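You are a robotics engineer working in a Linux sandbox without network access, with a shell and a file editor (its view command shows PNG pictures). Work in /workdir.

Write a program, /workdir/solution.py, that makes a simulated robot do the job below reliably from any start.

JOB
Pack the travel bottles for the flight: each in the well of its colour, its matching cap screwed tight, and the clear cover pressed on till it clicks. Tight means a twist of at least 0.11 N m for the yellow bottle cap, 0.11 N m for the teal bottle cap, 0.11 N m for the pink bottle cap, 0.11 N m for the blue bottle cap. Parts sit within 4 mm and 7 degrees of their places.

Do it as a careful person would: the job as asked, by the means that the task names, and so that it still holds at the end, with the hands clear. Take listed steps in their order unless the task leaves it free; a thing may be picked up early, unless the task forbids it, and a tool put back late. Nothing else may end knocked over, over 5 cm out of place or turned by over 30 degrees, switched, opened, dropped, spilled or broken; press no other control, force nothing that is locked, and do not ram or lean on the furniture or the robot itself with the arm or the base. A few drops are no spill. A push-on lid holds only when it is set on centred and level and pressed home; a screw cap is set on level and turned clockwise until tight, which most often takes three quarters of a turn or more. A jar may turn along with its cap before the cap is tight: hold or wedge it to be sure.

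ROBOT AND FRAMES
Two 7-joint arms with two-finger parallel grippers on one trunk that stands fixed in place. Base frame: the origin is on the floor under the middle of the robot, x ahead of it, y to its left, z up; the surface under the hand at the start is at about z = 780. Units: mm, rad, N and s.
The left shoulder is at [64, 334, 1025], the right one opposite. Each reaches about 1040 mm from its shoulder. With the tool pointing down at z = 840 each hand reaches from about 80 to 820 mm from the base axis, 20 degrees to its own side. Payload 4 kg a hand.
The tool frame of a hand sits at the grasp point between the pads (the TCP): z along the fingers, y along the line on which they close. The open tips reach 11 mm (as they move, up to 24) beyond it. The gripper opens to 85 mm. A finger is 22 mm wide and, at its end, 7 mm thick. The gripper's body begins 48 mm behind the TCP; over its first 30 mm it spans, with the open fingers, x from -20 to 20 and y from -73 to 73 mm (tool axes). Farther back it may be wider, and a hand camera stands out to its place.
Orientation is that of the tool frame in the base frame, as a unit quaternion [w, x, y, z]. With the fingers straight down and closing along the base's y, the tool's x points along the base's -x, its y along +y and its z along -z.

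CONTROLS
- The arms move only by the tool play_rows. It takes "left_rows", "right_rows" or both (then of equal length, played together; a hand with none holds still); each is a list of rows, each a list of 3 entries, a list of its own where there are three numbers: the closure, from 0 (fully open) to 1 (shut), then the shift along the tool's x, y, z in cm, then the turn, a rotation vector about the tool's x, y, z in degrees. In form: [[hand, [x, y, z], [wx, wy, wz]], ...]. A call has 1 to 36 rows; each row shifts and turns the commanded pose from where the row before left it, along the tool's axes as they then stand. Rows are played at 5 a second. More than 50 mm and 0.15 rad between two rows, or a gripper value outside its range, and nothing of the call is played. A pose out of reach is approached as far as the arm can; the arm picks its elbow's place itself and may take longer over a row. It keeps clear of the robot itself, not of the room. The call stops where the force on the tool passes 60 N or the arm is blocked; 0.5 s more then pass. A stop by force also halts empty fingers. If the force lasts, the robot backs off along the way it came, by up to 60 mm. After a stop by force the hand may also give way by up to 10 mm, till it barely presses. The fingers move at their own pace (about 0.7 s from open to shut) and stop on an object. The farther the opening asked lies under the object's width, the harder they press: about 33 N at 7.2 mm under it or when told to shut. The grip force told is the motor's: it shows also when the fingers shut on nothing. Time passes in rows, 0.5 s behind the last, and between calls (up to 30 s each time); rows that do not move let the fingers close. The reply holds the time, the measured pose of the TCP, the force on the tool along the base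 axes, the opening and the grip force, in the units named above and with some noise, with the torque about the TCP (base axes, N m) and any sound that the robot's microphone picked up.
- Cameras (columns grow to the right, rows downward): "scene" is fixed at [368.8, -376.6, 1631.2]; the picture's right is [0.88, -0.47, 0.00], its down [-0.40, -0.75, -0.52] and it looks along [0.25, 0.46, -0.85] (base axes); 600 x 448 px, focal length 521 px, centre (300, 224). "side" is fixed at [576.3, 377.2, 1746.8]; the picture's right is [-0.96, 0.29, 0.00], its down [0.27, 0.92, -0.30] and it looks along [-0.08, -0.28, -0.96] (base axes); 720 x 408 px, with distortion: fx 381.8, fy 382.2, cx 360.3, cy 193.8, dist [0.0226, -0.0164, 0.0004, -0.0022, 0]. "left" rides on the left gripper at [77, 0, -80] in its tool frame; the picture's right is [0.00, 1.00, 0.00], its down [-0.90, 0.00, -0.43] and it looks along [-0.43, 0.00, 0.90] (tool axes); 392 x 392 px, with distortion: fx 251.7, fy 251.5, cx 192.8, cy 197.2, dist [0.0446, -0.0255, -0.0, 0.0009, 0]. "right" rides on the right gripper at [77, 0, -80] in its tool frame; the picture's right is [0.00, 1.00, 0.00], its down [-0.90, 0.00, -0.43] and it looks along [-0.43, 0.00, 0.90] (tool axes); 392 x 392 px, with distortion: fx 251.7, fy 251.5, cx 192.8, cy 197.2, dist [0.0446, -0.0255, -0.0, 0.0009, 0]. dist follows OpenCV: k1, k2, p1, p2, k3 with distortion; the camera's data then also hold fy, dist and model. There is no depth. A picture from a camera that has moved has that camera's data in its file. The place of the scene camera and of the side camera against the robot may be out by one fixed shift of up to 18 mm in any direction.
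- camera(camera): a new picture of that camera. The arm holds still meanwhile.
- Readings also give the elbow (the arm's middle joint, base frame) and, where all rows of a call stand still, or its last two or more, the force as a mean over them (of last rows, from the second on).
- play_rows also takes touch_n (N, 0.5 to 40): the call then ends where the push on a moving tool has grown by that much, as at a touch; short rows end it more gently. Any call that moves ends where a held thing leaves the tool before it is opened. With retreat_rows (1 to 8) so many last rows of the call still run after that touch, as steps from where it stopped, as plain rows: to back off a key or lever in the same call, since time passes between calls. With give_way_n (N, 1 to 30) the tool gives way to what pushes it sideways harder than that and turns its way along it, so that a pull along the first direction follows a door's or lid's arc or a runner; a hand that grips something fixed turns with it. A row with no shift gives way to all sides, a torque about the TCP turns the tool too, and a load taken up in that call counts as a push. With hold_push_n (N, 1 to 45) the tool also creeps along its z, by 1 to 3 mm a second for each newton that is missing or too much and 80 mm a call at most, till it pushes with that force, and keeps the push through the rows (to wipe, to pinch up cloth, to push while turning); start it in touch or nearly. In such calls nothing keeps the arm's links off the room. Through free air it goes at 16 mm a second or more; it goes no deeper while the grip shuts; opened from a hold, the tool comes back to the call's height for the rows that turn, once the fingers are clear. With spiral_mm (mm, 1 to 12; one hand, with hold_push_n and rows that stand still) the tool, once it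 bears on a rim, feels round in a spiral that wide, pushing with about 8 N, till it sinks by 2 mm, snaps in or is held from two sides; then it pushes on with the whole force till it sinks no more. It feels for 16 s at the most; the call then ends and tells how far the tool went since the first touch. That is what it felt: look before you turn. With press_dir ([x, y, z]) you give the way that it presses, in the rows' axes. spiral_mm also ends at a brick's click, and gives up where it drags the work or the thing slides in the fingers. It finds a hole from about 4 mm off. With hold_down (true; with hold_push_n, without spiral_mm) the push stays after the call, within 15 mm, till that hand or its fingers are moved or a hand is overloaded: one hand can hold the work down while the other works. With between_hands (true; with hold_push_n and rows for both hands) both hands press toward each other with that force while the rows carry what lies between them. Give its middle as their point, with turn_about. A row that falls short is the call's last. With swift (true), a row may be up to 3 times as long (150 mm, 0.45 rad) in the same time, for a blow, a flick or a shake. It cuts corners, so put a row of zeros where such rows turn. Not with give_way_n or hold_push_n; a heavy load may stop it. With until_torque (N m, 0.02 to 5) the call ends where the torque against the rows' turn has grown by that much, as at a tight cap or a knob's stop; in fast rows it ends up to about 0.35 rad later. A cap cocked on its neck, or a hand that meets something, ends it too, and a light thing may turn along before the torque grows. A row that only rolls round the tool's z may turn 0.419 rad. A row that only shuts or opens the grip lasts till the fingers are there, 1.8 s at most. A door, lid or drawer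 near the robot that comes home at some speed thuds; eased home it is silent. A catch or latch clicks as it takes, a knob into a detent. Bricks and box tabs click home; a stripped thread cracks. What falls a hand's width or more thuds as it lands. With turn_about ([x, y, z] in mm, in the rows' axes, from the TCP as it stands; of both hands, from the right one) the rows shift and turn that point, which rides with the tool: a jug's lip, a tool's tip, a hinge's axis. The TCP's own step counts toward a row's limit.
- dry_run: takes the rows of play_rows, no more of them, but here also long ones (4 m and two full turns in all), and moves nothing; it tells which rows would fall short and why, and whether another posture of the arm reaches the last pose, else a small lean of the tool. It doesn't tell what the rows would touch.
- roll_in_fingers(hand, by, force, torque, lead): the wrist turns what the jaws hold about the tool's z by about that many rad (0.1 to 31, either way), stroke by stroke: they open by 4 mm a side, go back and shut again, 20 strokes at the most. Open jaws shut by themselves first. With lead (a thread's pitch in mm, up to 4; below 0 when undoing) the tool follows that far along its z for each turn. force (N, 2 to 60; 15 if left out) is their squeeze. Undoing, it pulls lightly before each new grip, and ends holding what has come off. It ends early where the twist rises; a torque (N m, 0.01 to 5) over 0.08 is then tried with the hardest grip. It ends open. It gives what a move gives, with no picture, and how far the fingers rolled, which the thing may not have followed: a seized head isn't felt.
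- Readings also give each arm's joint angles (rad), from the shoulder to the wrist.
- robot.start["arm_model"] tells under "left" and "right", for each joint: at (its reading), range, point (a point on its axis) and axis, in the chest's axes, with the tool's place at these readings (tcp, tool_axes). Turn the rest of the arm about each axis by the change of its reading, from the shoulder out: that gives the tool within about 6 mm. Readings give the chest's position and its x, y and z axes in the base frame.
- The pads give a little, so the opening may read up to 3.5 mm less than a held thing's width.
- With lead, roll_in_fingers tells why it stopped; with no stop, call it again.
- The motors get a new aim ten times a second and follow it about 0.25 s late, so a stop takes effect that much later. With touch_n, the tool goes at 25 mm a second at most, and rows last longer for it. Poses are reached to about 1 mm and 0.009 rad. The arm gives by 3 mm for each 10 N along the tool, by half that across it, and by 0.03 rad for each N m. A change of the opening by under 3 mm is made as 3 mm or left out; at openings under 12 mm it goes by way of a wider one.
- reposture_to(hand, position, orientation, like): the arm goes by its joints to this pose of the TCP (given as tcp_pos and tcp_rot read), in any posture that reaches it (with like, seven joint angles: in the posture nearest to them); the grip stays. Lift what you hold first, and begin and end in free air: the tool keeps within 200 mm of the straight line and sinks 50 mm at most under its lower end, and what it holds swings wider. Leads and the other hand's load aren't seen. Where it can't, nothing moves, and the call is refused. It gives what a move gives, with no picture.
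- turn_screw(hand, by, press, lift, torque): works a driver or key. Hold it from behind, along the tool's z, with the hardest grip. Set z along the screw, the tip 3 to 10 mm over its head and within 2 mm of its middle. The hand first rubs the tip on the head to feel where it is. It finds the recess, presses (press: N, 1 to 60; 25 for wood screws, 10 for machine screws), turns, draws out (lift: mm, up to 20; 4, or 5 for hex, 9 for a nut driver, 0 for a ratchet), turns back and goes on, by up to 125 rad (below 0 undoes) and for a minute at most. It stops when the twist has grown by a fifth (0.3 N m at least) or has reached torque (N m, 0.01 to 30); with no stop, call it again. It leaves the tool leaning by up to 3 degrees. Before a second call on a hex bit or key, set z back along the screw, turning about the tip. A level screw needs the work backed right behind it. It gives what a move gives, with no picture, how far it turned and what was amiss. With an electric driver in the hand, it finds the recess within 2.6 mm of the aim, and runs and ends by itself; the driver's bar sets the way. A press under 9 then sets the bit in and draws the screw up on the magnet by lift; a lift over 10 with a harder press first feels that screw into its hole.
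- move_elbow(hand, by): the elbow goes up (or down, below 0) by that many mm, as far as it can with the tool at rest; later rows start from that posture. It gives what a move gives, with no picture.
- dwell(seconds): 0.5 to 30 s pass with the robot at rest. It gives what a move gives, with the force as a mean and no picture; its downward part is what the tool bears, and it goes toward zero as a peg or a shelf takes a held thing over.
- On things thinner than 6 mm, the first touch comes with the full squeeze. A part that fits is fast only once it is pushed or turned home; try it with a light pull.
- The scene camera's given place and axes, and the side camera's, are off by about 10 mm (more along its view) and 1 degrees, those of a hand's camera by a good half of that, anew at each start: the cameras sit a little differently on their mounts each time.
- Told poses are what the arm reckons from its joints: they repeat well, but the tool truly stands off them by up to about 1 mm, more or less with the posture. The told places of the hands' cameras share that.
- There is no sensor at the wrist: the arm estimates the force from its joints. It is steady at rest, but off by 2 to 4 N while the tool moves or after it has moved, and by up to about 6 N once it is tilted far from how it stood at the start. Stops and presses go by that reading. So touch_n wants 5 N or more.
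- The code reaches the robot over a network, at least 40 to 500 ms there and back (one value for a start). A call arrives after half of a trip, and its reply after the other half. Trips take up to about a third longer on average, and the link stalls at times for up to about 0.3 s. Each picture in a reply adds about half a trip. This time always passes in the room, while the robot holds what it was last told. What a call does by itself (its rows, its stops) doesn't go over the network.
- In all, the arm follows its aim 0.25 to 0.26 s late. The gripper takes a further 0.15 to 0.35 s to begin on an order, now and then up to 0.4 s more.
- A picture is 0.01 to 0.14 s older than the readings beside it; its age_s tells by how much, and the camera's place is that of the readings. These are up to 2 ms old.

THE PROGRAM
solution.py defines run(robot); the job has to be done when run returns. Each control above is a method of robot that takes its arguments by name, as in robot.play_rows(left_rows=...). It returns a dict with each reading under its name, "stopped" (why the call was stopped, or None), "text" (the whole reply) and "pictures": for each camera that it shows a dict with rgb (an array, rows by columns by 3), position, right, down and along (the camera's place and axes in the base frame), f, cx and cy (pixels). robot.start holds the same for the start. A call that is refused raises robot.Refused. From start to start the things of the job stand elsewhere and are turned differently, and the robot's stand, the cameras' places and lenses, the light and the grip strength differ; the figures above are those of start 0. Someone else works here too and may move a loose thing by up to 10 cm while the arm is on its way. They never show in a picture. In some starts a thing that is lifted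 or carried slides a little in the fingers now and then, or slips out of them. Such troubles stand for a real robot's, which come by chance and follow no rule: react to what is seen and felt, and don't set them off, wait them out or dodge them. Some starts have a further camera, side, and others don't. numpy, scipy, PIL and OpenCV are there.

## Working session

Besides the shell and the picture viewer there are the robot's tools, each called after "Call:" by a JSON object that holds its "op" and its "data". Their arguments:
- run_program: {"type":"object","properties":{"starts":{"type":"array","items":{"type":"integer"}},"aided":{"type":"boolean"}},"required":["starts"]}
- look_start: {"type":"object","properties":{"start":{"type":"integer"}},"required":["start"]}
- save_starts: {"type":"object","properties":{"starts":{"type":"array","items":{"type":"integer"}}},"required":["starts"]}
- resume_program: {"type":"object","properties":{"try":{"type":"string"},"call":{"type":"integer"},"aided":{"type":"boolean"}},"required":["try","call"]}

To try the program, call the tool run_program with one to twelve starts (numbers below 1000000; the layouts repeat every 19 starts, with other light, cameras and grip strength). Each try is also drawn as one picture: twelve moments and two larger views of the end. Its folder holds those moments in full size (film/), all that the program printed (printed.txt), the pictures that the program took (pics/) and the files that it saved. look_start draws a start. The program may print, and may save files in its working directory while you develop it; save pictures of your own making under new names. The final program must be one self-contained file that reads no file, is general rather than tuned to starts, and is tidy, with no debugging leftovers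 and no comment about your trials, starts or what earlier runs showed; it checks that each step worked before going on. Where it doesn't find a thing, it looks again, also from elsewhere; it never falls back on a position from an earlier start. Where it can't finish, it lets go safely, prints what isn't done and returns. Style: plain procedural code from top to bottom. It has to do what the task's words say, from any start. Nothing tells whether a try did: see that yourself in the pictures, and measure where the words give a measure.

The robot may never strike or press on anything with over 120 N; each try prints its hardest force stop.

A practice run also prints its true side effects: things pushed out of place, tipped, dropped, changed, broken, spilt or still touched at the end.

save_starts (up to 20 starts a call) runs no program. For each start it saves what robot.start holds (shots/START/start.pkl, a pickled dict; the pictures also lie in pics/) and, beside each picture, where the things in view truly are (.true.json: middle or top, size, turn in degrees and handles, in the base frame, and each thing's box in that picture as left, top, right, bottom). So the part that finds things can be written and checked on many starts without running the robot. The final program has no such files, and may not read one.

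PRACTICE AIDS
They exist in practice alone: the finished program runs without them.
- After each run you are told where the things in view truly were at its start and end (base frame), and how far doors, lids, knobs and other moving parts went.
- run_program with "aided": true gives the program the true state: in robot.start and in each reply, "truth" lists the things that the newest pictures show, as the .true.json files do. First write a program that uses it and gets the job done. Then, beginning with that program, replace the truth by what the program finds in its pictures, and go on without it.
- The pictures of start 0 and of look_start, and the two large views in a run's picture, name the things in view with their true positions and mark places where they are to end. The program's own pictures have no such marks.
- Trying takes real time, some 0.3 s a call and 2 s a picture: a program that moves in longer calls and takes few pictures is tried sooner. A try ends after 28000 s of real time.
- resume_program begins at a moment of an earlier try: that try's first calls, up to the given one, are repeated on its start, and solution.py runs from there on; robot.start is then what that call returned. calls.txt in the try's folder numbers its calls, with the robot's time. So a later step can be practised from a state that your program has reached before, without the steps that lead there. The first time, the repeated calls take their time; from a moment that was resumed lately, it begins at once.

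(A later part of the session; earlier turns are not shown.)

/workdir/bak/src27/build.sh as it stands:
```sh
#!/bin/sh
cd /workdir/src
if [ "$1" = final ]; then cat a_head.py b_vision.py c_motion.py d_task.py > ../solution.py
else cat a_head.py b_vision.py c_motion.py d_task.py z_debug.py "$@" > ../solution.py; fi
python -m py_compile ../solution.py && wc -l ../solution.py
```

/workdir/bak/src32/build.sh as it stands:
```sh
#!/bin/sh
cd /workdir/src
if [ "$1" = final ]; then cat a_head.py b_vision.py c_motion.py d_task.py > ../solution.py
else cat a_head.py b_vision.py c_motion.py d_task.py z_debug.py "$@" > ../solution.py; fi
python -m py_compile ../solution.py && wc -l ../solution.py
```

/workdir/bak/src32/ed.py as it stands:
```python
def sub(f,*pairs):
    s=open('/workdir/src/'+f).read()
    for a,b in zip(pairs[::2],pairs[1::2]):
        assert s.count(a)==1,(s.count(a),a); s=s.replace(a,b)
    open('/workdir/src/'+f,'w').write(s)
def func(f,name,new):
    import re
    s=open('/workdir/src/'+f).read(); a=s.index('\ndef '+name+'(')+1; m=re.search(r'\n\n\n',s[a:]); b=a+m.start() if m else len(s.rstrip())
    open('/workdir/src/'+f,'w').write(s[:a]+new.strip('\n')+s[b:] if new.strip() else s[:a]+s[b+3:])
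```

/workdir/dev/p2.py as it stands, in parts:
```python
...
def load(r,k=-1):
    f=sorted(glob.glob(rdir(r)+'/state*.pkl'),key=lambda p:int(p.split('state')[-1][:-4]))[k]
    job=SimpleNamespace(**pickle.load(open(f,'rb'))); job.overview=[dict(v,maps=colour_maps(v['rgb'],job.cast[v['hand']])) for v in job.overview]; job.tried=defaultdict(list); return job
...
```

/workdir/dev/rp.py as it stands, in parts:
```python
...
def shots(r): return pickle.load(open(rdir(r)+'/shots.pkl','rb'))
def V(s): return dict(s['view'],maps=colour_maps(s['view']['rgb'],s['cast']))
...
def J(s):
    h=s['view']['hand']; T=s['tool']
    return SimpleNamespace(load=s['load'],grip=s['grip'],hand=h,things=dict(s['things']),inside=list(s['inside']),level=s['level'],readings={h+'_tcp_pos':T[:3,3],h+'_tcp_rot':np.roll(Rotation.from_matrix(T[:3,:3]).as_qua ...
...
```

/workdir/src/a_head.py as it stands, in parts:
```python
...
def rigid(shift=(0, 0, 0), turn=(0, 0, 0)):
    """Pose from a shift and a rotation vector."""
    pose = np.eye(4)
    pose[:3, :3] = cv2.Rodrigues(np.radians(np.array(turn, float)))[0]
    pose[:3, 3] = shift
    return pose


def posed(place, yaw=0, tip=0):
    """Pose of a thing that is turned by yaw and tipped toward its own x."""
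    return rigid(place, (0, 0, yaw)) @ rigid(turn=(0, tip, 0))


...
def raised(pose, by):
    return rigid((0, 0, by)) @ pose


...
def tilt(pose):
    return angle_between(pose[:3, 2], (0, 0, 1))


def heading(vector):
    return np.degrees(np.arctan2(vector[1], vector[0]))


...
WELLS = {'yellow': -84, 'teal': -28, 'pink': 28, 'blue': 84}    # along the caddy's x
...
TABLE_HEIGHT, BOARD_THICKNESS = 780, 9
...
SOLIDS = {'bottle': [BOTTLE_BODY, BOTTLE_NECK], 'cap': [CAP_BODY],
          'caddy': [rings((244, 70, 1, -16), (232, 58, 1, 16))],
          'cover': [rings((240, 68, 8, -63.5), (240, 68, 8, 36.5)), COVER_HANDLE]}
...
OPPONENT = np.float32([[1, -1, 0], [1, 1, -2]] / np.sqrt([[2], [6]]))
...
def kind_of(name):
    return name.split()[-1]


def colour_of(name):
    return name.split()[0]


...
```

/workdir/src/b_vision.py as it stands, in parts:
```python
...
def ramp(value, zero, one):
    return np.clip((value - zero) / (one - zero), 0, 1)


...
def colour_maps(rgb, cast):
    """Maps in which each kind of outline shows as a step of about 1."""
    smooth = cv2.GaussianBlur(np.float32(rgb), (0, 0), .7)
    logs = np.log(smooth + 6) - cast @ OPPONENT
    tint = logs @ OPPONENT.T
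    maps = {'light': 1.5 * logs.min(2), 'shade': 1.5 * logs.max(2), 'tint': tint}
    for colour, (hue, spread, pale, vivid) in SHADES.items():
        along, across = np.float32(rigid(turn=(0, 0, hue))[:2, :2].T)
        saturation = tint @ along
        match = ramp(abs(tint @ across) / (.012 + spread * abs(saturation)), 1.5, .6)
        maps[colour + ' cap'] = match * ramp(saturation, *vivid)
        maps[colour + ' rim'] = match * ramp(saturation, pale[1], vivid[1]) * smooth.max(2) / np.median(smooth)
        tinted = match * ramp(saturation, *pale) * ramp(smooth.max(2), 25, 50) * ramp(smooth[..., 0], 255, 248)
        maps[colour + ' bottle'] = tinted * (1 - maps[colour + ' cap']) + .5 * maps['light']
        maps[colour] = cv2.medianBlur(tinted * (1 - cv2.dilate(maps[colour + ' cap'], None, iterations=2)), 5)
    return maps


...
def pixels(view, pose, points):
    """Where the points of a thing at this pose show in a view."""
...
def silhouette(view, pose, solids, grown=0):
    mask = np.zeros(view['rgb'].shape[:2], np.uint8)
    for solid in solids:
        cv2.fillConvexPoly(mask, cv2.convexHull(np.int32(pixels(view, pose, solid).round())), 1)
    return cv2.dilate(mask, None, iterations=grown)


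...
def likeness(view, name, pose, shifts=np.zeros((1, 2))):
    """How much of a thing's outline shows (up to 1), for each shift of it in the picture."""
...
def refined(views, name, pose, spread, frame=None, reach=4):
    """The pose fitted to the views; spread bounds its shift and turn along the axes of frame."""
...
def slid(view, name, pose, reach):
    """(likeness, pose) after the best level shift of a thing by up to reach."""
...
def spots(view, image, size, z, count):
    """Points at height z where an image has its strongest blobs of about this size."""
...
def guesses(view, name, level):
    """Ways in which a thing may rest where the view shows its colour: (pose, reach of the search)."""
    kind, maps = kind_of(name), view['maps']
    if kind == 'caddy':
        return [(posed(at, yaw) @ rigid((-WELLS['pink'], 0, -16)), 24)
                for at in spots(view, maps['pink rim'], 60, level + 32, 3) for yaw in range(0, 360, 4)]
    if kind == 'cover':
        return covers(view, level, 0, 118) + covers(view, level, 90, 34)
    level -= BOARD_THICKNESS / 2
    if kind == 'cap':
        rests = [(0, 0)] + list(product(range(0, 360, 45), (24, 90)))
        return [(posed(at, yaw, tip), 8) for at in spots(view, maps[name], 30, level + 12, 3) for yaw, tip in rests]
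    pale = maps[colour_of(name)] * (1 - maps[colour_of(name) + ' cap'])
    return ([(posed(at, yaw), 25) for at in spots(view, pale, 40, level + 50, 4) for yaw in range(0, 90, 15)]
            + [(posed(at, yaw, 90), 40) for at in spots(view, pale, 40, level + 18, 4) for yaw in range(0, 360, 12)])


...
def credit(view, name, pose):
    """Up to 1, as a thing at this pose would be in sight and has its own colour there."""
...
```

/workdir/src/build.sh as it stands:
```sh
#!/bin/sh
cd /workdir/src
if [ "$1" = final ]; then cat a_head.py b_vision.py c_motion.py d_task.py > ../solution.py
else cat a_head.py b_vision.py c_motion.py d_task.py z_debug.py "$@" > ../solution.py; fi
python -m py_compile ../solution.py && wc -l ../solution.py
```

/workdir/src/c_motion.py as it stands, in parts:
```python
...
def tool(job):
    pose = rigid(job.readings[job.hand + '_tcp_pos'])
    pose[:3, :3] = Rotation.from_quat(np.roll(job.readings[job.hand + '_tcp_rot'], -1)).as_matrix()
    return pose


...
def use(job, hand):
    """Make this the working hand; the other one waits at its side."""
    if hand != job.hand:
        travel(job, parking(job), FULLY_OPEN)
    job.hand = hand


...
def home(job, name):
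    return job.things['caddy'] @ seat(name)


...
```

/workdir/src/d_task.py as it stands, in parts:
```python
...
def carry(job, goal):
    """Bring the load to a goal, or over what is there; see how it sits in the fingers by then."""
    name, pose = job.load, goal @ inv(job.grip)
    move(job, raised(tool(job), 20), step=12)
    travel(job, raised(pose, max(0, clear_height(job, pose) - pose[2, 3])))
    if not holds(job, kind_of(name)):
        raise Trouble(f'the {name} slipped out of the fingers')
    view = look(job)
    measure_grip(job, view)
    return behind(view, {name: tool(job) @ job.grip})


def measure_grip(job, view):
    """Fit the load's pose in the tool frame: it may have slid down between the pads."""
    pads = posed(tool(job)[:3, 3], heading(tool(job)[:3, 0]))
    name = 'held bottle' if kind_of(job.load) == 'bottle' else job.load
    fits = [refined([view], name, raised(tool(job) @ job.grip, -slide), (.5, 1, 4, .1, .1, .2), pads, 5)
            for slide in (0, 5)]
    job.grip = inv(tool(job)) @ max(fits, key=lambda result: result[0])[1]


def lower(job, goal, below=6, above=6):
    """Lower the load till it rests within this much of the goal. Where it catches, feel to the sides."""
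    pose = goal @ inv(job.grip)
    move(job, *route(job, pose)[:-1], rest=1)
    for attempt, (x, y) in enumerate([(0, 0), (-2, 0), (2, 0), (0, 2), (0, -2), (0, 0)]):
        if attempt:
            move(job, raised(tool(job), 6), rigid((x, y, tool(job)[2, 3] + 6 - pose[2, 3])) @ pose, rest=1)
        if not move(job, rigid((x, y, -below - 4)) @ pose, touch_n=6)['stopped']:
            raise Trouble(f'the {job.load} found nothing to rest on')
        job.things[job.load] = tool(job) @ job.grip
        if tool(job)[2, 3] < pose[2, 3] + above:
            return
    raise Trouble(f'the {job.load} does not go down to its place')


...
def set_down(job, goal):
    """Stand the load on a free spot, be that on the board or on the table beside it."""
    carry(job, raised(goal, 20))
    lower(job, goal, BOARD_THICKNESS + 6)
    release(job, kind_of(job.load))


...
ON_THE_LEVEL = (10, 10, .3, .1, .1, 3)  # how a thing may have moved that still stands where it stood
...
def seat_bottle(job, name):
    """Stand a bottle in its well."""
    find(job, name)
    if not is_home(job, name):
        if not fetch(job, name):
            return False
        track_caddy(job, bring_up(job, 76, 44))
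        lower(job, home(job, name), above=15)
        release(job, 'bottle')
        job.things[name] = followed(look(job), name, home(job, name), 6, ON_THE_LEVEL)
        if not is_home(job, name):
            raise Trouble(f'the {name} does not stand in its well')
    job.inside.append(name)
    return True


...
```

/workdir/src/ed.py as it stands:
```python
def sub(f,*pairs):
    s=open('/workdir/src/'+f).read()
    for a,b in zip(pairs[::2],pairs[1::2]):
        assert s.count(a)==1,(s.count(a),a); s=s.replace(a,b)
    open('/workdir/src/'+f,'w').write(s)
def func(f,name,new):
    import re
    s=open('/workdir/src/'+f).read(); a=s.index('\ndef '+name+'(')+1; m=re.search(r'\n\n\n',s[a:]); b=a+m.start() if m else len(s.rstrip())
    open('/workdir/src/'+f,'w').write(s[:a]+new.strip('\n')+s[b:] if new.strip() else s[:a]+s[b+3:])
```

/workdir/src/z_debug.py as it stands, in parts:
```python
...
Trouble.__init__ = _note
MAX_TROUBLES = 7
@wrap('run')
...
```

```bash
cd /workdir/dev; cat > k7.py <<'E'
from rp import *
from multiprocessing import Pool
SL=(0,5,10,15,20)
def go(d):
    r=d.split('/')[-1]; out=[]
    for s in shots(r):
        if s['by'][-1]!='carry' or s['load'] not in s['truth']: continue
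        n=s['load']; t=s['truth'][n]; v=V(s); T=s['tool']; pads=posed(T[:3,3],heading(T[:3,0])); name='held bottle' if kind_of(n)=='bottle' else n
        P=T@s['grip']
        if abs(P[2,3]-t['centre'][2])>20 and kind_of(n)=='cap': continue
        fits=[refined([v],name,raised(P,-sl),(.5,1,4,.1,.1,.2),pads,5) for sl in SL]
        sh=np.array([(x,0) for x in range(-6,7)],float)
        prof=np.array([likeness(v,'mouth',raised(P,-z),sh).max() for z in np.arange(-3,24,.5)]) if name=='held bottle' else np.zeros(1)
        out.append((kind_of(n),f"{r[1:3]}_{r[9:]}:{s['call']} T{t['tilt']}/{tilt(P):.0f}",np.array([f[0] for f in fits]),np.array([f[1][2,3]-t['centre'][2] for f in fits]),P[2,3]-t['centre'][2],np.array([likeness(v,'mouth',f[1])[0] for f in fits])*(name=='held bottle'),prof,abs(t['tilt']-tilt(P))))
    return out
with Pool(2) as P: R=sum(P.map(go,sorted(glob.glob('../runs/02[467]_*')+glob.glob('../runs/032_*'))),[])
pickle.dump(R,open('k7.pkl','wb'))
E
python k7.py; python - <<'E'
import pickle,numpy as np
np.set_printoptions(precision=1,suppress=True,linewidth=200)
R=pickle.load(open('/workdir/dev/k7.pkl','rb'))
for c in 'bottle','cap','cover':
    X=[r for r in R if r[0]==c and (r[7]<10 or c=='cap')]; print(c,len(X))
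    for n,wm,pen in (1,0,0),(2,0,0),(5,0,.01),(5,0,.015),(5,0,.02),(5,.2,.005),(5,.2,.01),(5,.5,.01):
        e=np.array([r[3][(r[2]+wm*r[5]-pen*abs(r[4]-r[3]))[:n].argmax()] for r in X]); print('  ',n,wm,pen,np.sort(e)[[0,1,2,5,len(e)//2,-6,-3,-2,-1]])
X=[r for r in R if r[0]=='bottle']
for r in X:
    z=r[6].argmax()/2-3
    if r[6].max()<.8 or abs(z-r[4])>4 or r[4]>5: print(r[1],round(r[6].max(),2),z,round(r[4],1),end=' | ')
E
```

```text
bottle 196
   1 0 0 [-3.9 -3.6 -3.  -2.6 -0.3  1.7  2.5 15.7 46.6]
   2 0 0 [-8.2 -5.  -4.9 -4.7 -0.5  1.5  2.4 15.7 33.1]
   5 0 0.01 [-9.3 -8.2 -6.8 -6.  -0.5  1.7  2.5 15.7 46.6]
   5 0 0.015 [-9.3 -8.2 -6.8 -5.4 -0.5  1.7  2.5 15.7 46.6]
   5 0 0.02 [-6.6 -6.  -5.3 -3.6 -0.4  1.7  2.5 15.7 46.6]
   5 0.2 0.005 [-9.3 -7.6 -6.6 -3.6 -0.4  1.5  2.4  2.5 30.2]
   5 0.2 0.01 [-9.3 -7.6 -6.6 -3.6 -0.4  1.5  2.4  2.5 46.6]
   5 0.5 0.01 [-9.3 -7.6 -6.6 -3.6 -0.4  1.5  2.4  2.5 46.6]
cap 225
   1 0 0 [-7.2 -5.  -4.6 -4.  -0.3  2.3  2.5  3.3  4.4]
   2 0 0 [-13.8  -7.2  -5.   -4.2  -0.3   2.    2.4   2.4   3.3]
   5 0 0.01 [-7.5 -5.  -4.6 -4.2 -0.4  2.   2.4  2.4  3.3]
   5 0 0.015 [-7.5 -5.  -4.6 -4.2 -0.4  2.   2.4  2.4  3.3]
   5 0 0.02 [-7.5 -5.  -4.6 -4.2 -0.4  2.   2.4  2.4  3.3]
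   5 0.2 0.005 [-14.5 -14.2  -7.5  -4.3  -0.4   2.    2.4   2.4   3.3]
   5 0.2 0.01 [-7.5 -5.  -4.6 -4.2 -0.4  2.   2.4  2.4  3.3]
   5 0.5 0.01 [-7.5 -5.  -4.6 -4.2 -0.4  2.   2.4  2.4  3.3]
cover 29
   1 0 0 [-7.4 -3.5 -1.7 -1.2  0.1  1.1  1.4  2.2 10.9]
   2 0 0 [-7.6 -3.5 -1.8 -1.2 -0.   1.   1.4  2.  10.4]
   5 0 0.01 [-7.6 -3.5 -1.8 -1.2 -0.   0.9  1.3  1.8 10. ]
   5 0 0.015 [-7.6 -3.5 -1.7 -1.2 -0.   1.   1.3  1.8 10. ]
   5 0 0.02 [-7.4 -3.5 -1.7 -1.2 -0.   1.   1.3  1.8 10.9]
   5 0.2 0.005 [-7.6 -3.5 -2.1 -1.2 -0.1  0.9  1.4  1.8 10. ]
   5 0.2 0.01 [-7.6 -3.5 -1.8 -1.2 -0.   0.9  1.3  1.8 10. ]
   5 0.5 0.01 [-7.6 -3.5 -1.8 -1.2 -0.   0.9  1.3  1.8 10. ]
24_212:119 T0/0 0.0 -3.0 1.6 | 24_212:176 T2/0 0.0 -3.0 3.2 | 24_212:213 T87/90 0.0 -3.0 1.8 | 24_214:105 T90/90 0.0 -3.0 -0.3 | 24_214:123 T0/0 0.02 23.0 -0.6 | 24_214:163 T1/0 0.09 20.0 3.0 | 24_214:201 T1/0 0.04 17.0 0.0 | 24_214:306 T1/0 1.0 -2.0 2.5 | 24_216:141 T0/0 0.02 23.5 2.7 | 24_216:220 T1/0 0.08 20.0 3.1 | 24_221:145 T0/0 0.12 23.0 -1.3 | 24_221:181 T90/90 0.0 -3.0 -0.8 | 24_221:199 T0/0 0.03 21.0 -0.9 | 24_221:260 T39/0 0.12 23.0 0.6 | 24_221:282 T0/0 0.12 18.5 -1.1 | 24_222:147 T0/0 0.08 15.0 -1.7 | 24_222:207 T90/90 0.0 -3.0 -0.6 | 24_222:225 T1/1 0.03 21.5 0.1 | 24_222:306 T1/0 0.04 20.0 0.4 | 26_212:121 T1/0 0.0 -3.0 0.3 | 26_212:174 T90/90 0.0 -3.0 -0.7 | 26_212:192 T0/0 0.0 -3.0 -0.7 | 26_213:124 T1/0 0.0 -3.0 0.8 | 26_213:168 T1/0 0.0 -3.0 3.2 | 26_215:116 T62/0 0.19 21.0 -9.0 | 26_215:166 T0/0 0.09 14.0 -1.4 | 26_215:204 T67/0 0.57 22.5 -12.2 | 26_215:249 T0/0 0.14 15.0 -1.1 | 26_217:120 T35/0 0.97 10.5 -3.7 | 26_217:157 T3/0 0.06 19.5 3.8 | 26_217:240 T90/90 0.99 5.5 1.0 | 26_217:260 T3/0 0.05 20.0 4.4 | 26_218:169 T0/0 0.0 -3.0 -1.8 | 26_219:102 T90/90 0.23 -3.0 1.6 | 26_219:122 T1/0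 0.23 17.0 1.3 | 26_219:182 T90/90 0.0 -3.0 1.5 | 26_219:200 T1/0 0.0 -3.0 1.5 | 27_307:119 T90/90 0.0 -3.0 -0.2 | 27_307:137 T5/0 0.25 18.5 0.6 | 27_309:81 T1/0 0.23 20.0 1.8 | 27_309:121 T1/0 0.27 19.5 1.4 | 27_311:138 T1/0 0.17 17.5 0.3 | 27_316:100 T90/90 0.0 -3.0 0.3 | 27_316:118 T1/0 0.0 -3.0 0.8 | 27_317:147 T90/90 0.0 -3.0 -2.4 | 27_317:165 T0/0 0.07 17.5 1.1 | 32_31:119 T20/0 0.87 13.0 16.7 | 32_31:183 T90/90 0.0 -3.0 -0.9 | 32_31:201 T4/0 0.02 23.5 -1.0 | 32_311:240 T91/90 0.0 -3.0 -1.7 | 32_311:258 T0/0 0.11 15.5 -0.7 | 32_381:118 T4/0 0.99 23.5 16.1 | 32_381:194 T4/0 0.01 23.5 2.4 | 32_391:100 T1/0 0.8 0.5 -0.3 | 32_398:138 T90/90 0.0 -3.0 0.3 | 32_398:156 T0/0 0.01 22.5 0.3 | 32_41:81 T0/0 0.17 5.0 46.4 | 32_41:158 T90/90 0.0 -3.0 -1.5 | 32_41:176 T0/0 0.03 23.0 -1.5 | 32_81:117 T0/0 0.0 -3.0 3.1 | 32_81:335 T1/0 0.0 -3.0 2.8 | 
```

```bash
cd /workdir/src; python - <<'E'
from ed import *
func('d_task.py','measure_grip','''
def measure_grip(job, view):
    """Fit the load's pose in the tool frame: it may have slid down between the pads."""
    expected, pads = tool(job) @ job.grip, posed(tool(job)[:3, 3], heading(tool(job)[:3, 0]))
    name = 'held bottle' if kind_of(job.load) == 'bottle' else job.load
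    fits = []
    for slide in range(0, 21, 5):
        agreement, pose = refined([view], name, raised(expected, -slide), (.5, 1, 4, .1, .1, .2), pads, 5)
        mouth = likeness(view, 'mouth', pose)[0] if name == 'held bottle' else 0
        fits.append((agreement + mouth / 5 - abs(pose - expected)[2, 3] / 80, pose))
    job.grip = inv(tool(job)) @ max(fits, key=lambda result: result[0])[1]
''')
sub('d_task.py', "def lower(job, goal, below=6, above=6):", "def lower(job, goal, within=6):",
 "rigid((x, y, -below - 4))", "rigid((x, y, -within - 4))", "pose[2, 3] + above:", "pose[2, 3] + within:",
 "lower(job, home(job, name), above=15)", "lower(job, home(job, name), within=15)",
 "lower(job, goal, BOARD_THICKNESS + 6)", "lower(job, goal, within=BOARD_THICKNESS + 6)")
E
diff d_task.py ../bak/src32/d_task.py | grep '^<'
cd ../dev; cat > k8.py <<'E'
# collect pixel statistics inside true caps / bottles for bright cases
from rp import *
from multiprocessing import Pool
def go(d):
    r=d.split('/')[-1]; out=[]
    for s in shots(r):
        if 'sighted' not in s['by'] and s['by'][-1] not in('take','screw_cap'): continue
        v=s['view']
        for n,t in s['truth'].items():
            if kind_of(n)!='cap' or t['tilt']>30 or n==s['load']: continue
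            p=pixels(v,rigid(t['centre']),np.array([0,0,9.]))
            if not(20<p[0]<370 and 20<p[1]<230) or n not in s['things'] or n in s['inside'] or norm(s['things'][n][:3,3]-t['centre'])>8: continue
            x,y=p.round().astype(int); c=v['rgb'][y-2:y+3,x-2:x+3].mean((0,1)); ti=(np.log(c+6)-s['cast']@OPPONENT)@OPPONENT.T
            out.append((n,f"{r[1:3]}_{r[9:]}:{s['call']}",c.max(),heading(ti),norm(ti)))
    return out
with Pool(2) as P: R=sum(P.map(go,sorted(glob.glob('../runs/02[467]_*')+glob.glob('../runs/032_*'))),[])
import matplotlib; matplotlib.use('Agg')
E
sed -i '$d' k8.py; cat >> k8.py <<'E'
for c in WELLS:
    X=[r for r in R if r[0]==c+' cap']; A=np.array([r[2:] for r in X]); print(c)
    for lo,hi in (0,120),(120,180),(180,210),(210,230),(230,245),(245,256):
        m=(A[:,0]>=lo)&(A[:,0]<hi)
        if m.any(): print('  ',lo,m.sum(),len({X[k][1].split(':')[0] for k in np.nonzero(m)[0]}),'hue',np.percentile(A[m,1],[2,50,98]),'sat',np.percentile(A[m,2]*100,[0,2,10,50,98]))
E
python k8.py
```

```text
<     drops = (0, 6) if kind == 'cover' else (0,)     # the cover is sought on the board, but may lie beside it
<     pose = max((slid(view, name, raised(job.things[name], -drop), 8) for drop in drops), key=lambda one: one[0])[1]
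<     expected, pads = tool(job) @ job.grip, posed(tool(job)[:3, 3], heading(tool(job)[:3, 0]))
<     fits = []
<     for slide in range(0, 21, 5):
<         agreement, pose = refined([view], name, raised(expected, -slide), (.5, 1, 4, .1, .1, .2), pads, 5)
<         mouth = likeness(view, 'mouth', pose)[0] if name == 'held bottle' else 0
<         fits.append((agreement + mouth / 5 - abs(pose - expected)[2, 3] / 80, pose))
< def lower(job, goal, within=6):
<     """Lower the load till it rests within this much of the goal. Where it catches, feel to the sides."""
<         if not move(job, rigid((x, y, -within - 4)) @ pose, touch_n=6)['stopped']:
<         if tool(job)[2, 3] < pose[2, 3] + within:
<     lower(job, goal, within=BOARD_THICKNESS + 6)
<         job.grip = inv(tool(job)) @ job.things[name]    # to be safe, reckon that it hangs that much lower
<         track_caddy(job, bring_up(job, 76, 44))
<         lower(job, home(job, name), within=15)
yellow
   120 80 25 hue [78.2 81.1 82.8] sat [ 49.7  52.6  59.4  87.5 105.4]
   180 78 27 hue [79.  81.1 82.9] sat [ 50.9  55.8  59.   83.2 108. ]
   210 34 15 hue [78.9 81.1 82.6] sat [ 55.5  55.9  59.4  81.6 103.4]
   230 15 8 hue [79.2 81.3 82.8] sat [ 54.7  54.7  54.9  82.3 105.1]
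   245 9 6 hue [80.  81.3 89.5] sat [54.7 54.8 55.3 64.8 78.9]
teal
   0 36 20 hue [-150.1 -149.  -147.4] sat [ 48.3  53.9  59.9  82.2 102.6]
   120 144 33 hue [-150.  -148.4 -146.8] sat [ 42.2  46.7  52.5  71.4 101. ]
   180 20 12 hue [-148.6 -147.3 -146. ] sat [42.  46.4 54.8 60.  91.5]
   210 3 2 hue [-147.5 -146.9 -146.6] sat [56.3 56.3 56.4 57.  72.2]
   230 2 1 hue [-151.4 -151.3 -151.2] sat [81.2 81.4 81.8 84.1 86.8]
pink
   0 2 2 hue [-1.1 -0.6 -0.2] sat [48.6 48.6 48.9 50.1 51.5]
   120 120 30 hue [-6.1 -2.7 -0.1] sat [34.5 35.4 40.4 46.7 51.3]
   180 89 29 hue [-6.7 -3.4 -0.8] sat [33.6 34.1 38.3 44.9 49.7]
   210 46 16 hue [-8.6 -5.2 -1.4] sat [31.5 32.8 34.3 40.5 45.4]
   230 20 9 hue [-11.1  -4.   -1.3] sat [19.3 19.8 33.3 38.2 46.6]
   245 13 6 hue [-15.3  -6.5  -2.9] sat [19.8 22.4 31.  34.4 43.5]
blue
   0 22 12 hue [-114.5 -112.6 -109. ] sat [46.7 51.8 64.1 70.5 77.6]
   120 150 32 hue [-115.3 -113.  -110.2] sat [49.  50.1 56.3 71.4 83.1]
   180 52 20 hue [-115.5 -112.2 -109.9] sat [46.  47.6 49.9 60.8 81.9]
   210 27 12 hue [-114.5 -112.1 -110.8] sat [45.1 45.7 49.8 59.1 72.1]
   230 4 3 hue [-113.7 -111.8 -111.5] sat [54.  54.  54.1 54.9 58.7]
   245 1 1 hue [-114. -114. -114.] sat [58.6 58.6 58.6 58.6 58.6]
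```

```bash
cd /workdir/dev; grep -E "(srv|see|follow) yellow bottle" ../runs/032_start81/log.txt | cut -c1-140; cat > u2.py <<'E'
from rp import *
S=shots('32_81'); n='yellow bottle'
P=[s for s in S if s['by'][-1]=='take' and s['call']>300][0]['things'][n]
ims=[]
for s in S:
    if s['call'] in (169,172,201,204) or 300<s['call']<330:
        v=V(s); p=pixels(v,P,np.zeros(3))
        if (p>0).all() and (p<392).all():
            maps=v['maps']; inside = silhouette(v, P, SOLIDS['bottle']) > v['hidden']; around = silhouette(v, P, SOLIDS['bottle'], 8) > silhouette(v, P, SOLIDS['bottle'], 2)
            br=ramp(maps['light'][inside] - np.median(maps['light'][around]), 0, .4)
            print(s['call'],s['by'][-2],'like %.2f credit %.2f'%(likeness(v,n,P)[0],credit(v,n,P)),[round(float(maps[c][inside].mean()),2) for c in WELLS],'br %.2f ar %.2f'%(br.mean(),maps['yellow'][around].mean()),'spot',round(min(norm((g[0]-P)[:2,3]) for g in guesses(v,n,s['level']))))
E
python u2.py
```

```text
 68  104.0   srv yellow bottle 0.38 [636.  -83.8 801.3] tilt 90.0 yaw 84.2 ERR [200.  370.2   3.3] T90 y9.0
 68  104.0   srv yellow bottle 0.47 [ 433.1 -275.5  801.4] tilt 90.0 yaw -63.4 ERR [ -2.9 178.5   3.4] T90 y9.0
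 68  104.0   srv yellow bottle 0.42 [ 431.  -273.6  833.7] tilt 0.1 yaw 23.9 ERR [ -5.  180.4  35.7] T90 y9.0
 68  104.0   srv yellow bottle 0.35 [ 437.2 -280.6  802.1] tilt 90.0 yaw 17.3 ERR [  1.2 173.4   4.1] T90 y9.0
 68  104.0   srv yellow bottle 0.42 [661.1 -65.8 833.9] tilt 0.3 yaw 8.6 ERR [225.1 388.2  35.9] T90 y9.0
186  300.9   srv yellow bottle 0.32 [ 414.4 -257.5  801.4] tilt 90.1 yaw 160.2 ERR [-37.6 196.5   3.4] T90 y11.0
186  300.9   srv yellow bottle 0.31 [ 323.3 -290.1  801.6] tilt 90.0 yaw -88.5 ERR [-128.7  163.9    3.6] T90 y11.0
186  300.9   srv yellow bottle 0.40 [ 434.7 -503.4  834.5] tilt 0.2 yaw 91.0 ERR [-17.3 -49.4  36.5] T90 y11.0
186  300.9   srv yellow bottle 0.45 [ 437.4 -532.2  801. ] tilt 89.9 yaw -94.5 ERR [-14.6 -78.2   3. ] T90 y11.0
218  338.0   srv yellow bottle 0.36 [ 431.8 -249.1  835.7] tilt 0.5 yaw 8.0 ERR [-20.2 204.9  37.7] T90 y11.0
218  338.0   srv yellow bottle 0.38 [ 433.1 -531.   801.7] tilt 90.0 yaw -43.6 ERR [-18.9 -77.    3.7] T90 y11.0
218  338.0   srv yellow bottle 0.35 [ 409.7 -286.5  802.4] tilt 89.9 yaw 127.0 ERR [-42.3 167.5   4.4] T90 y11.0
250  375.8   srv yellow bottle 0.40 [ 434.9 -503.7  834.7] tilt 0.3 yaw 91.9 ERR [-17.1 -49.7  36.7] T90 y11.0
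250  375.8   srv yellow bottle 0.46 [ 438.3 -531.5  801.4] tilt 89.9 yaw -90.2 ERR [-13.7 -77.5   3.4] T90 y11.0
288  432.4   srv yellow bottle 0.34 [ 430.7 -249.6  834.8] tilt 0.4 yaw 19.8 ERR [-21.3 204.4  36.8] T90 y11.0
288  432.4   srv yellow bottle 0.37 [ 290.5 -467.4  801.6] tilt 90.0 yaw -123.7 ERR [-161.5  -13.4    3.6] T90 y11.0
288  432.4   srv yellow bottle 0.35 [ 438.2 -381.8  801.8] tilt 90.0 yaw 128.8 ERR [-13.8  72.2   3.8] T90 y11.0
288  432.4   srv yellow bottle 0.41 [656.8 -67.3 833.7] tilt 0.4 yaw -1.7 ERR [204.8 386.7  35.7] T90 y11.0
320  469.5   srv yellow bottle 0.43 [646.9 -81.2 832.6] tilt 0.6 yaw 3.2 ERR [194.9 372.8  34.6] T90 y11.0
320  469.5   srv yellow bottle 0.38 [ 435.1 -504.2  834.1] tilt 0.1 yaw 88.5 ERR [-16.9 -50.2  36.1] T90 y11.0
320  469.5   srv yellow bottle 0.55 [ 465.  -450.8  800.7] tilt 89.9 yaw -25.7 ERR [13.   3.2  2.7] T90 y11.0
325  476.3   see yellow bottle 0.87 [ 452.6 -454.   798.7] tilt 89.9 yaw -173.4 ERR [0.6 0.  0.7] T90 y11.0
329  481.4   follow yellow bottle 0.90 [-0.4 -0.2 -0.6] [ 452.2 -454.2  798.2] tilt 89.9 yaw 178.8 ERR [ 0.2 -0.2  0.2] T90 y11.0
343  504.8   see yellow bottle 0.92 [377.7 -59.4 824.8] tilt 0.1 yaw -119.7 ERR [-0.3  0.6 -0.2] T0 y150.0
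347  509.5   follow yellow bottle 0.85 [-0.2  1.6 -0.5] [377.9 -59.7 824.3] tilt 0.2 yaw -120.2 ERR [-0.1  0.3 -0.7] T0 y150.0
358  526.6   follow yellow bottle 0.64 [-0.3 -0.   0.2] [645.1 -76.8 840.7] tilt 0.0 yaw -90.0 ERR [-0.9 -0.8 -1.3] T0 y-180.0
169 survey like 0.89 credit 1.00 [0.16, 0.0, 0.0, 0.0] br 0.90 ar 0.19 spot 52
172 survey like 0.64 credit 1.00 [0.2, 0.0, 0.0, 0.0] br 0.83 ar 0.29 spot 52
201 survey like 0.89 credit 1.00 [0.2, 0.0, 0.01, 0.0] br 0.90 ar 0.17 spot 45
204 survey like 0.64 credit 1.00 [0.22, 0.0, 0.0, 0.0] br 0.85 ar 0.30 spot 66
303 survey like 0.91 credit 1.00 [0.16, 0.0, 0.0, 0.0] br 0.90 ar 0.18 spot 53
306 survey like 0.68 credit 1.00 [0.2, 0.0, 0.0, 0.0] br 0.84 ar 0.14 spot 51
325 sighted like 0.97 credit 1.00 [0.15, 0.0, 0.0, 0.0] br 0.93 ar 0.06 spot 27
329 fetch like 0.92 credit 1.00 [0.25, 0.0, 0.0, 0.0] br 0.82 ar 0.08 spot 54
```

```bash
cd /workdir/src; python - <<'E'
from ed import *
sub('b_vision.py', """        maps[colour + ' cap'] = match * ramp(saturation, *vivid)
""", """        bleached = ramp(smooth[..., 0], 220, 240) if colour == 'pink' else 0    # strong light washes pink out
        strong = match * ramp(saturation, *vivid)
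        maps[colour + ' cap'] = match * ramp(saturation * (1 + .6 * bleached), *vivid)
""", "tinted * (1 - maps[colour + ' cap']) + .5", "tinted * (1 - strong) + .5",
"cv2.dilate(maps[colour + ' cap'], None, iterations=2)", "cv2.dilate(strong, None, iterations=2)",
"""    pale = maps[colour_of(name)] * (1 - maps[colour_of(name) + ' cap'])
    return ([(posed(at, yaw), 25) for at in spots(view, pale, 40, level + 50, 4) for yaw in range(0, 90, 15)]
            + [(posed(at, yaw, 90), 40) for at in spots(view, pale, 40, level + 18, 4) for yaw in range(0, 360, 12)])
""", """    standing, lying = (spots(view, maps[colour_of(name)], 40, z, 4) + spots(view, maps['light'], 40, z, 2)
                       for z in (level + 50, level + 18))
    return ([(posed(at, yaw), 25) for at in standing for yaw in range(0, 90, 15)]
            + [(posed(at, yaw, 90), 40) for at in lying for yaw in range(0, 360, 12)])
""")
E
cd ../dev; cat > k9.py <<'E'
# regression of finding: old sources against new
import rp
from rp import *
from multiprocessing import Pool
OLD={}
for f in ('a_head','b_vision','c_motion','d_task'): exec(open(f'/workdir/bak/src32/{f}.py').read(),OLD)
NEW=vars(rp)
def go(d):
    r=d.split('/')[-1]; out=[]; log=open(d+'/log.txt').read().split('\n')
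    steps=[(int(l.split()[0]),l.split('STEP ')[1]) for l in log if 'STEP' in l]; cad={int(l.split()[0]) for l in log if 'see caddy' in l}
    for s in shots(r):
        srv='81' in r and 'survey' in s['by'] and s['call']<220
        if not srv and ('sighted' not in s['by'] or s['call'] in cad): continue
        n='yellow bottle' if srv else [x for c,x in steps if c<s['call']][-1]
        if n not in s['truth'] or not(n=='pink cap' or 'bottle' in n): continue
        t=s['truth'][n]; res=[]
        for M in OLD,NEW:
            v=dict(s['view'],maps=M['colour_maps'](s['view']['rgb'],s['cast'])); j=J(s); seats=[c+' bottle' for c in WELLS] if kind_of(n)=='bottle' else [n]
            a,p=M['best_pose'](v,n,([] if srv else [(home(j,x),6) for x in seats])+M['guesses'](v,n,s['level']))
            res+=[a,norm(p[:3,3]-t['centre']) if p is not None else -1]
        out.append((f"{r[1:3]}_{r[9:]}:{s['call']} {n}",res))
    return out
with Pool(2) as P: R=sum(P.map(go,sorted(glob.glob('../runs/032_*')),1),[])
print(len(R))
for s,(a,e,b,f) in R:
    if abs(a-b)>.05 or abs(e-f)>2: print(s,'%.2f %.0f -> %.2f %.0f'%(a,e,b,f))
E
time python k9.py
```

```text
139
32_31:146 yellow bottle 0.28 158 -> 0.90 4
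32_31:152 yellow bottle 0.35 129 -> 0.93 5
32_381:7 yellow bottle 0.31 406 -> 0.23 384
32_81:7 yellow bottle 0.23 442 -> 0.41 423
32_81:13 yellow bottle 0.39 190 -> 0.66 10
32_81:16 yellow bottle 0.39 174 -> 0.50 10
32_81:201 yellow bottle 0.38 79 -> 0.77 2
32_81:209 yellow bottle 0.24 439 -> 0.21 425
32_81:212 yellow bottle 0.17 446 -> 0.20 438
32_81:560 pink cap 0.36 93 -> 0.62 1
32_81:566 pink cap 0.29 107 -> 0.32 103
real	1m10.207s
user	1m47.933s
sys	0m0.683s
```

```bash
cd /workdir/dev; python - <<'E'
from rp import *
s=[s for s in shots('32_81') if s['call']==552][0]; v=V(s); j=J(s); n='pink cap'
p=slid(v,n,home(j,n),6)[1]; p=refined([v],n,p,ON_THE_LEVEL,reach=3)[1]; print(likeness(v,n,p),p[:3,3]-s['truth'][n]['centre'])
E
cd ../src; sed -i 's/^MAX_TROUBLES = 7/MAX_TROUBLES = 16/' z_debug.py; ./build.sh
```

```text
[0.6] [-0.9  0.5 -0.8]
1260 ../solution.py
```

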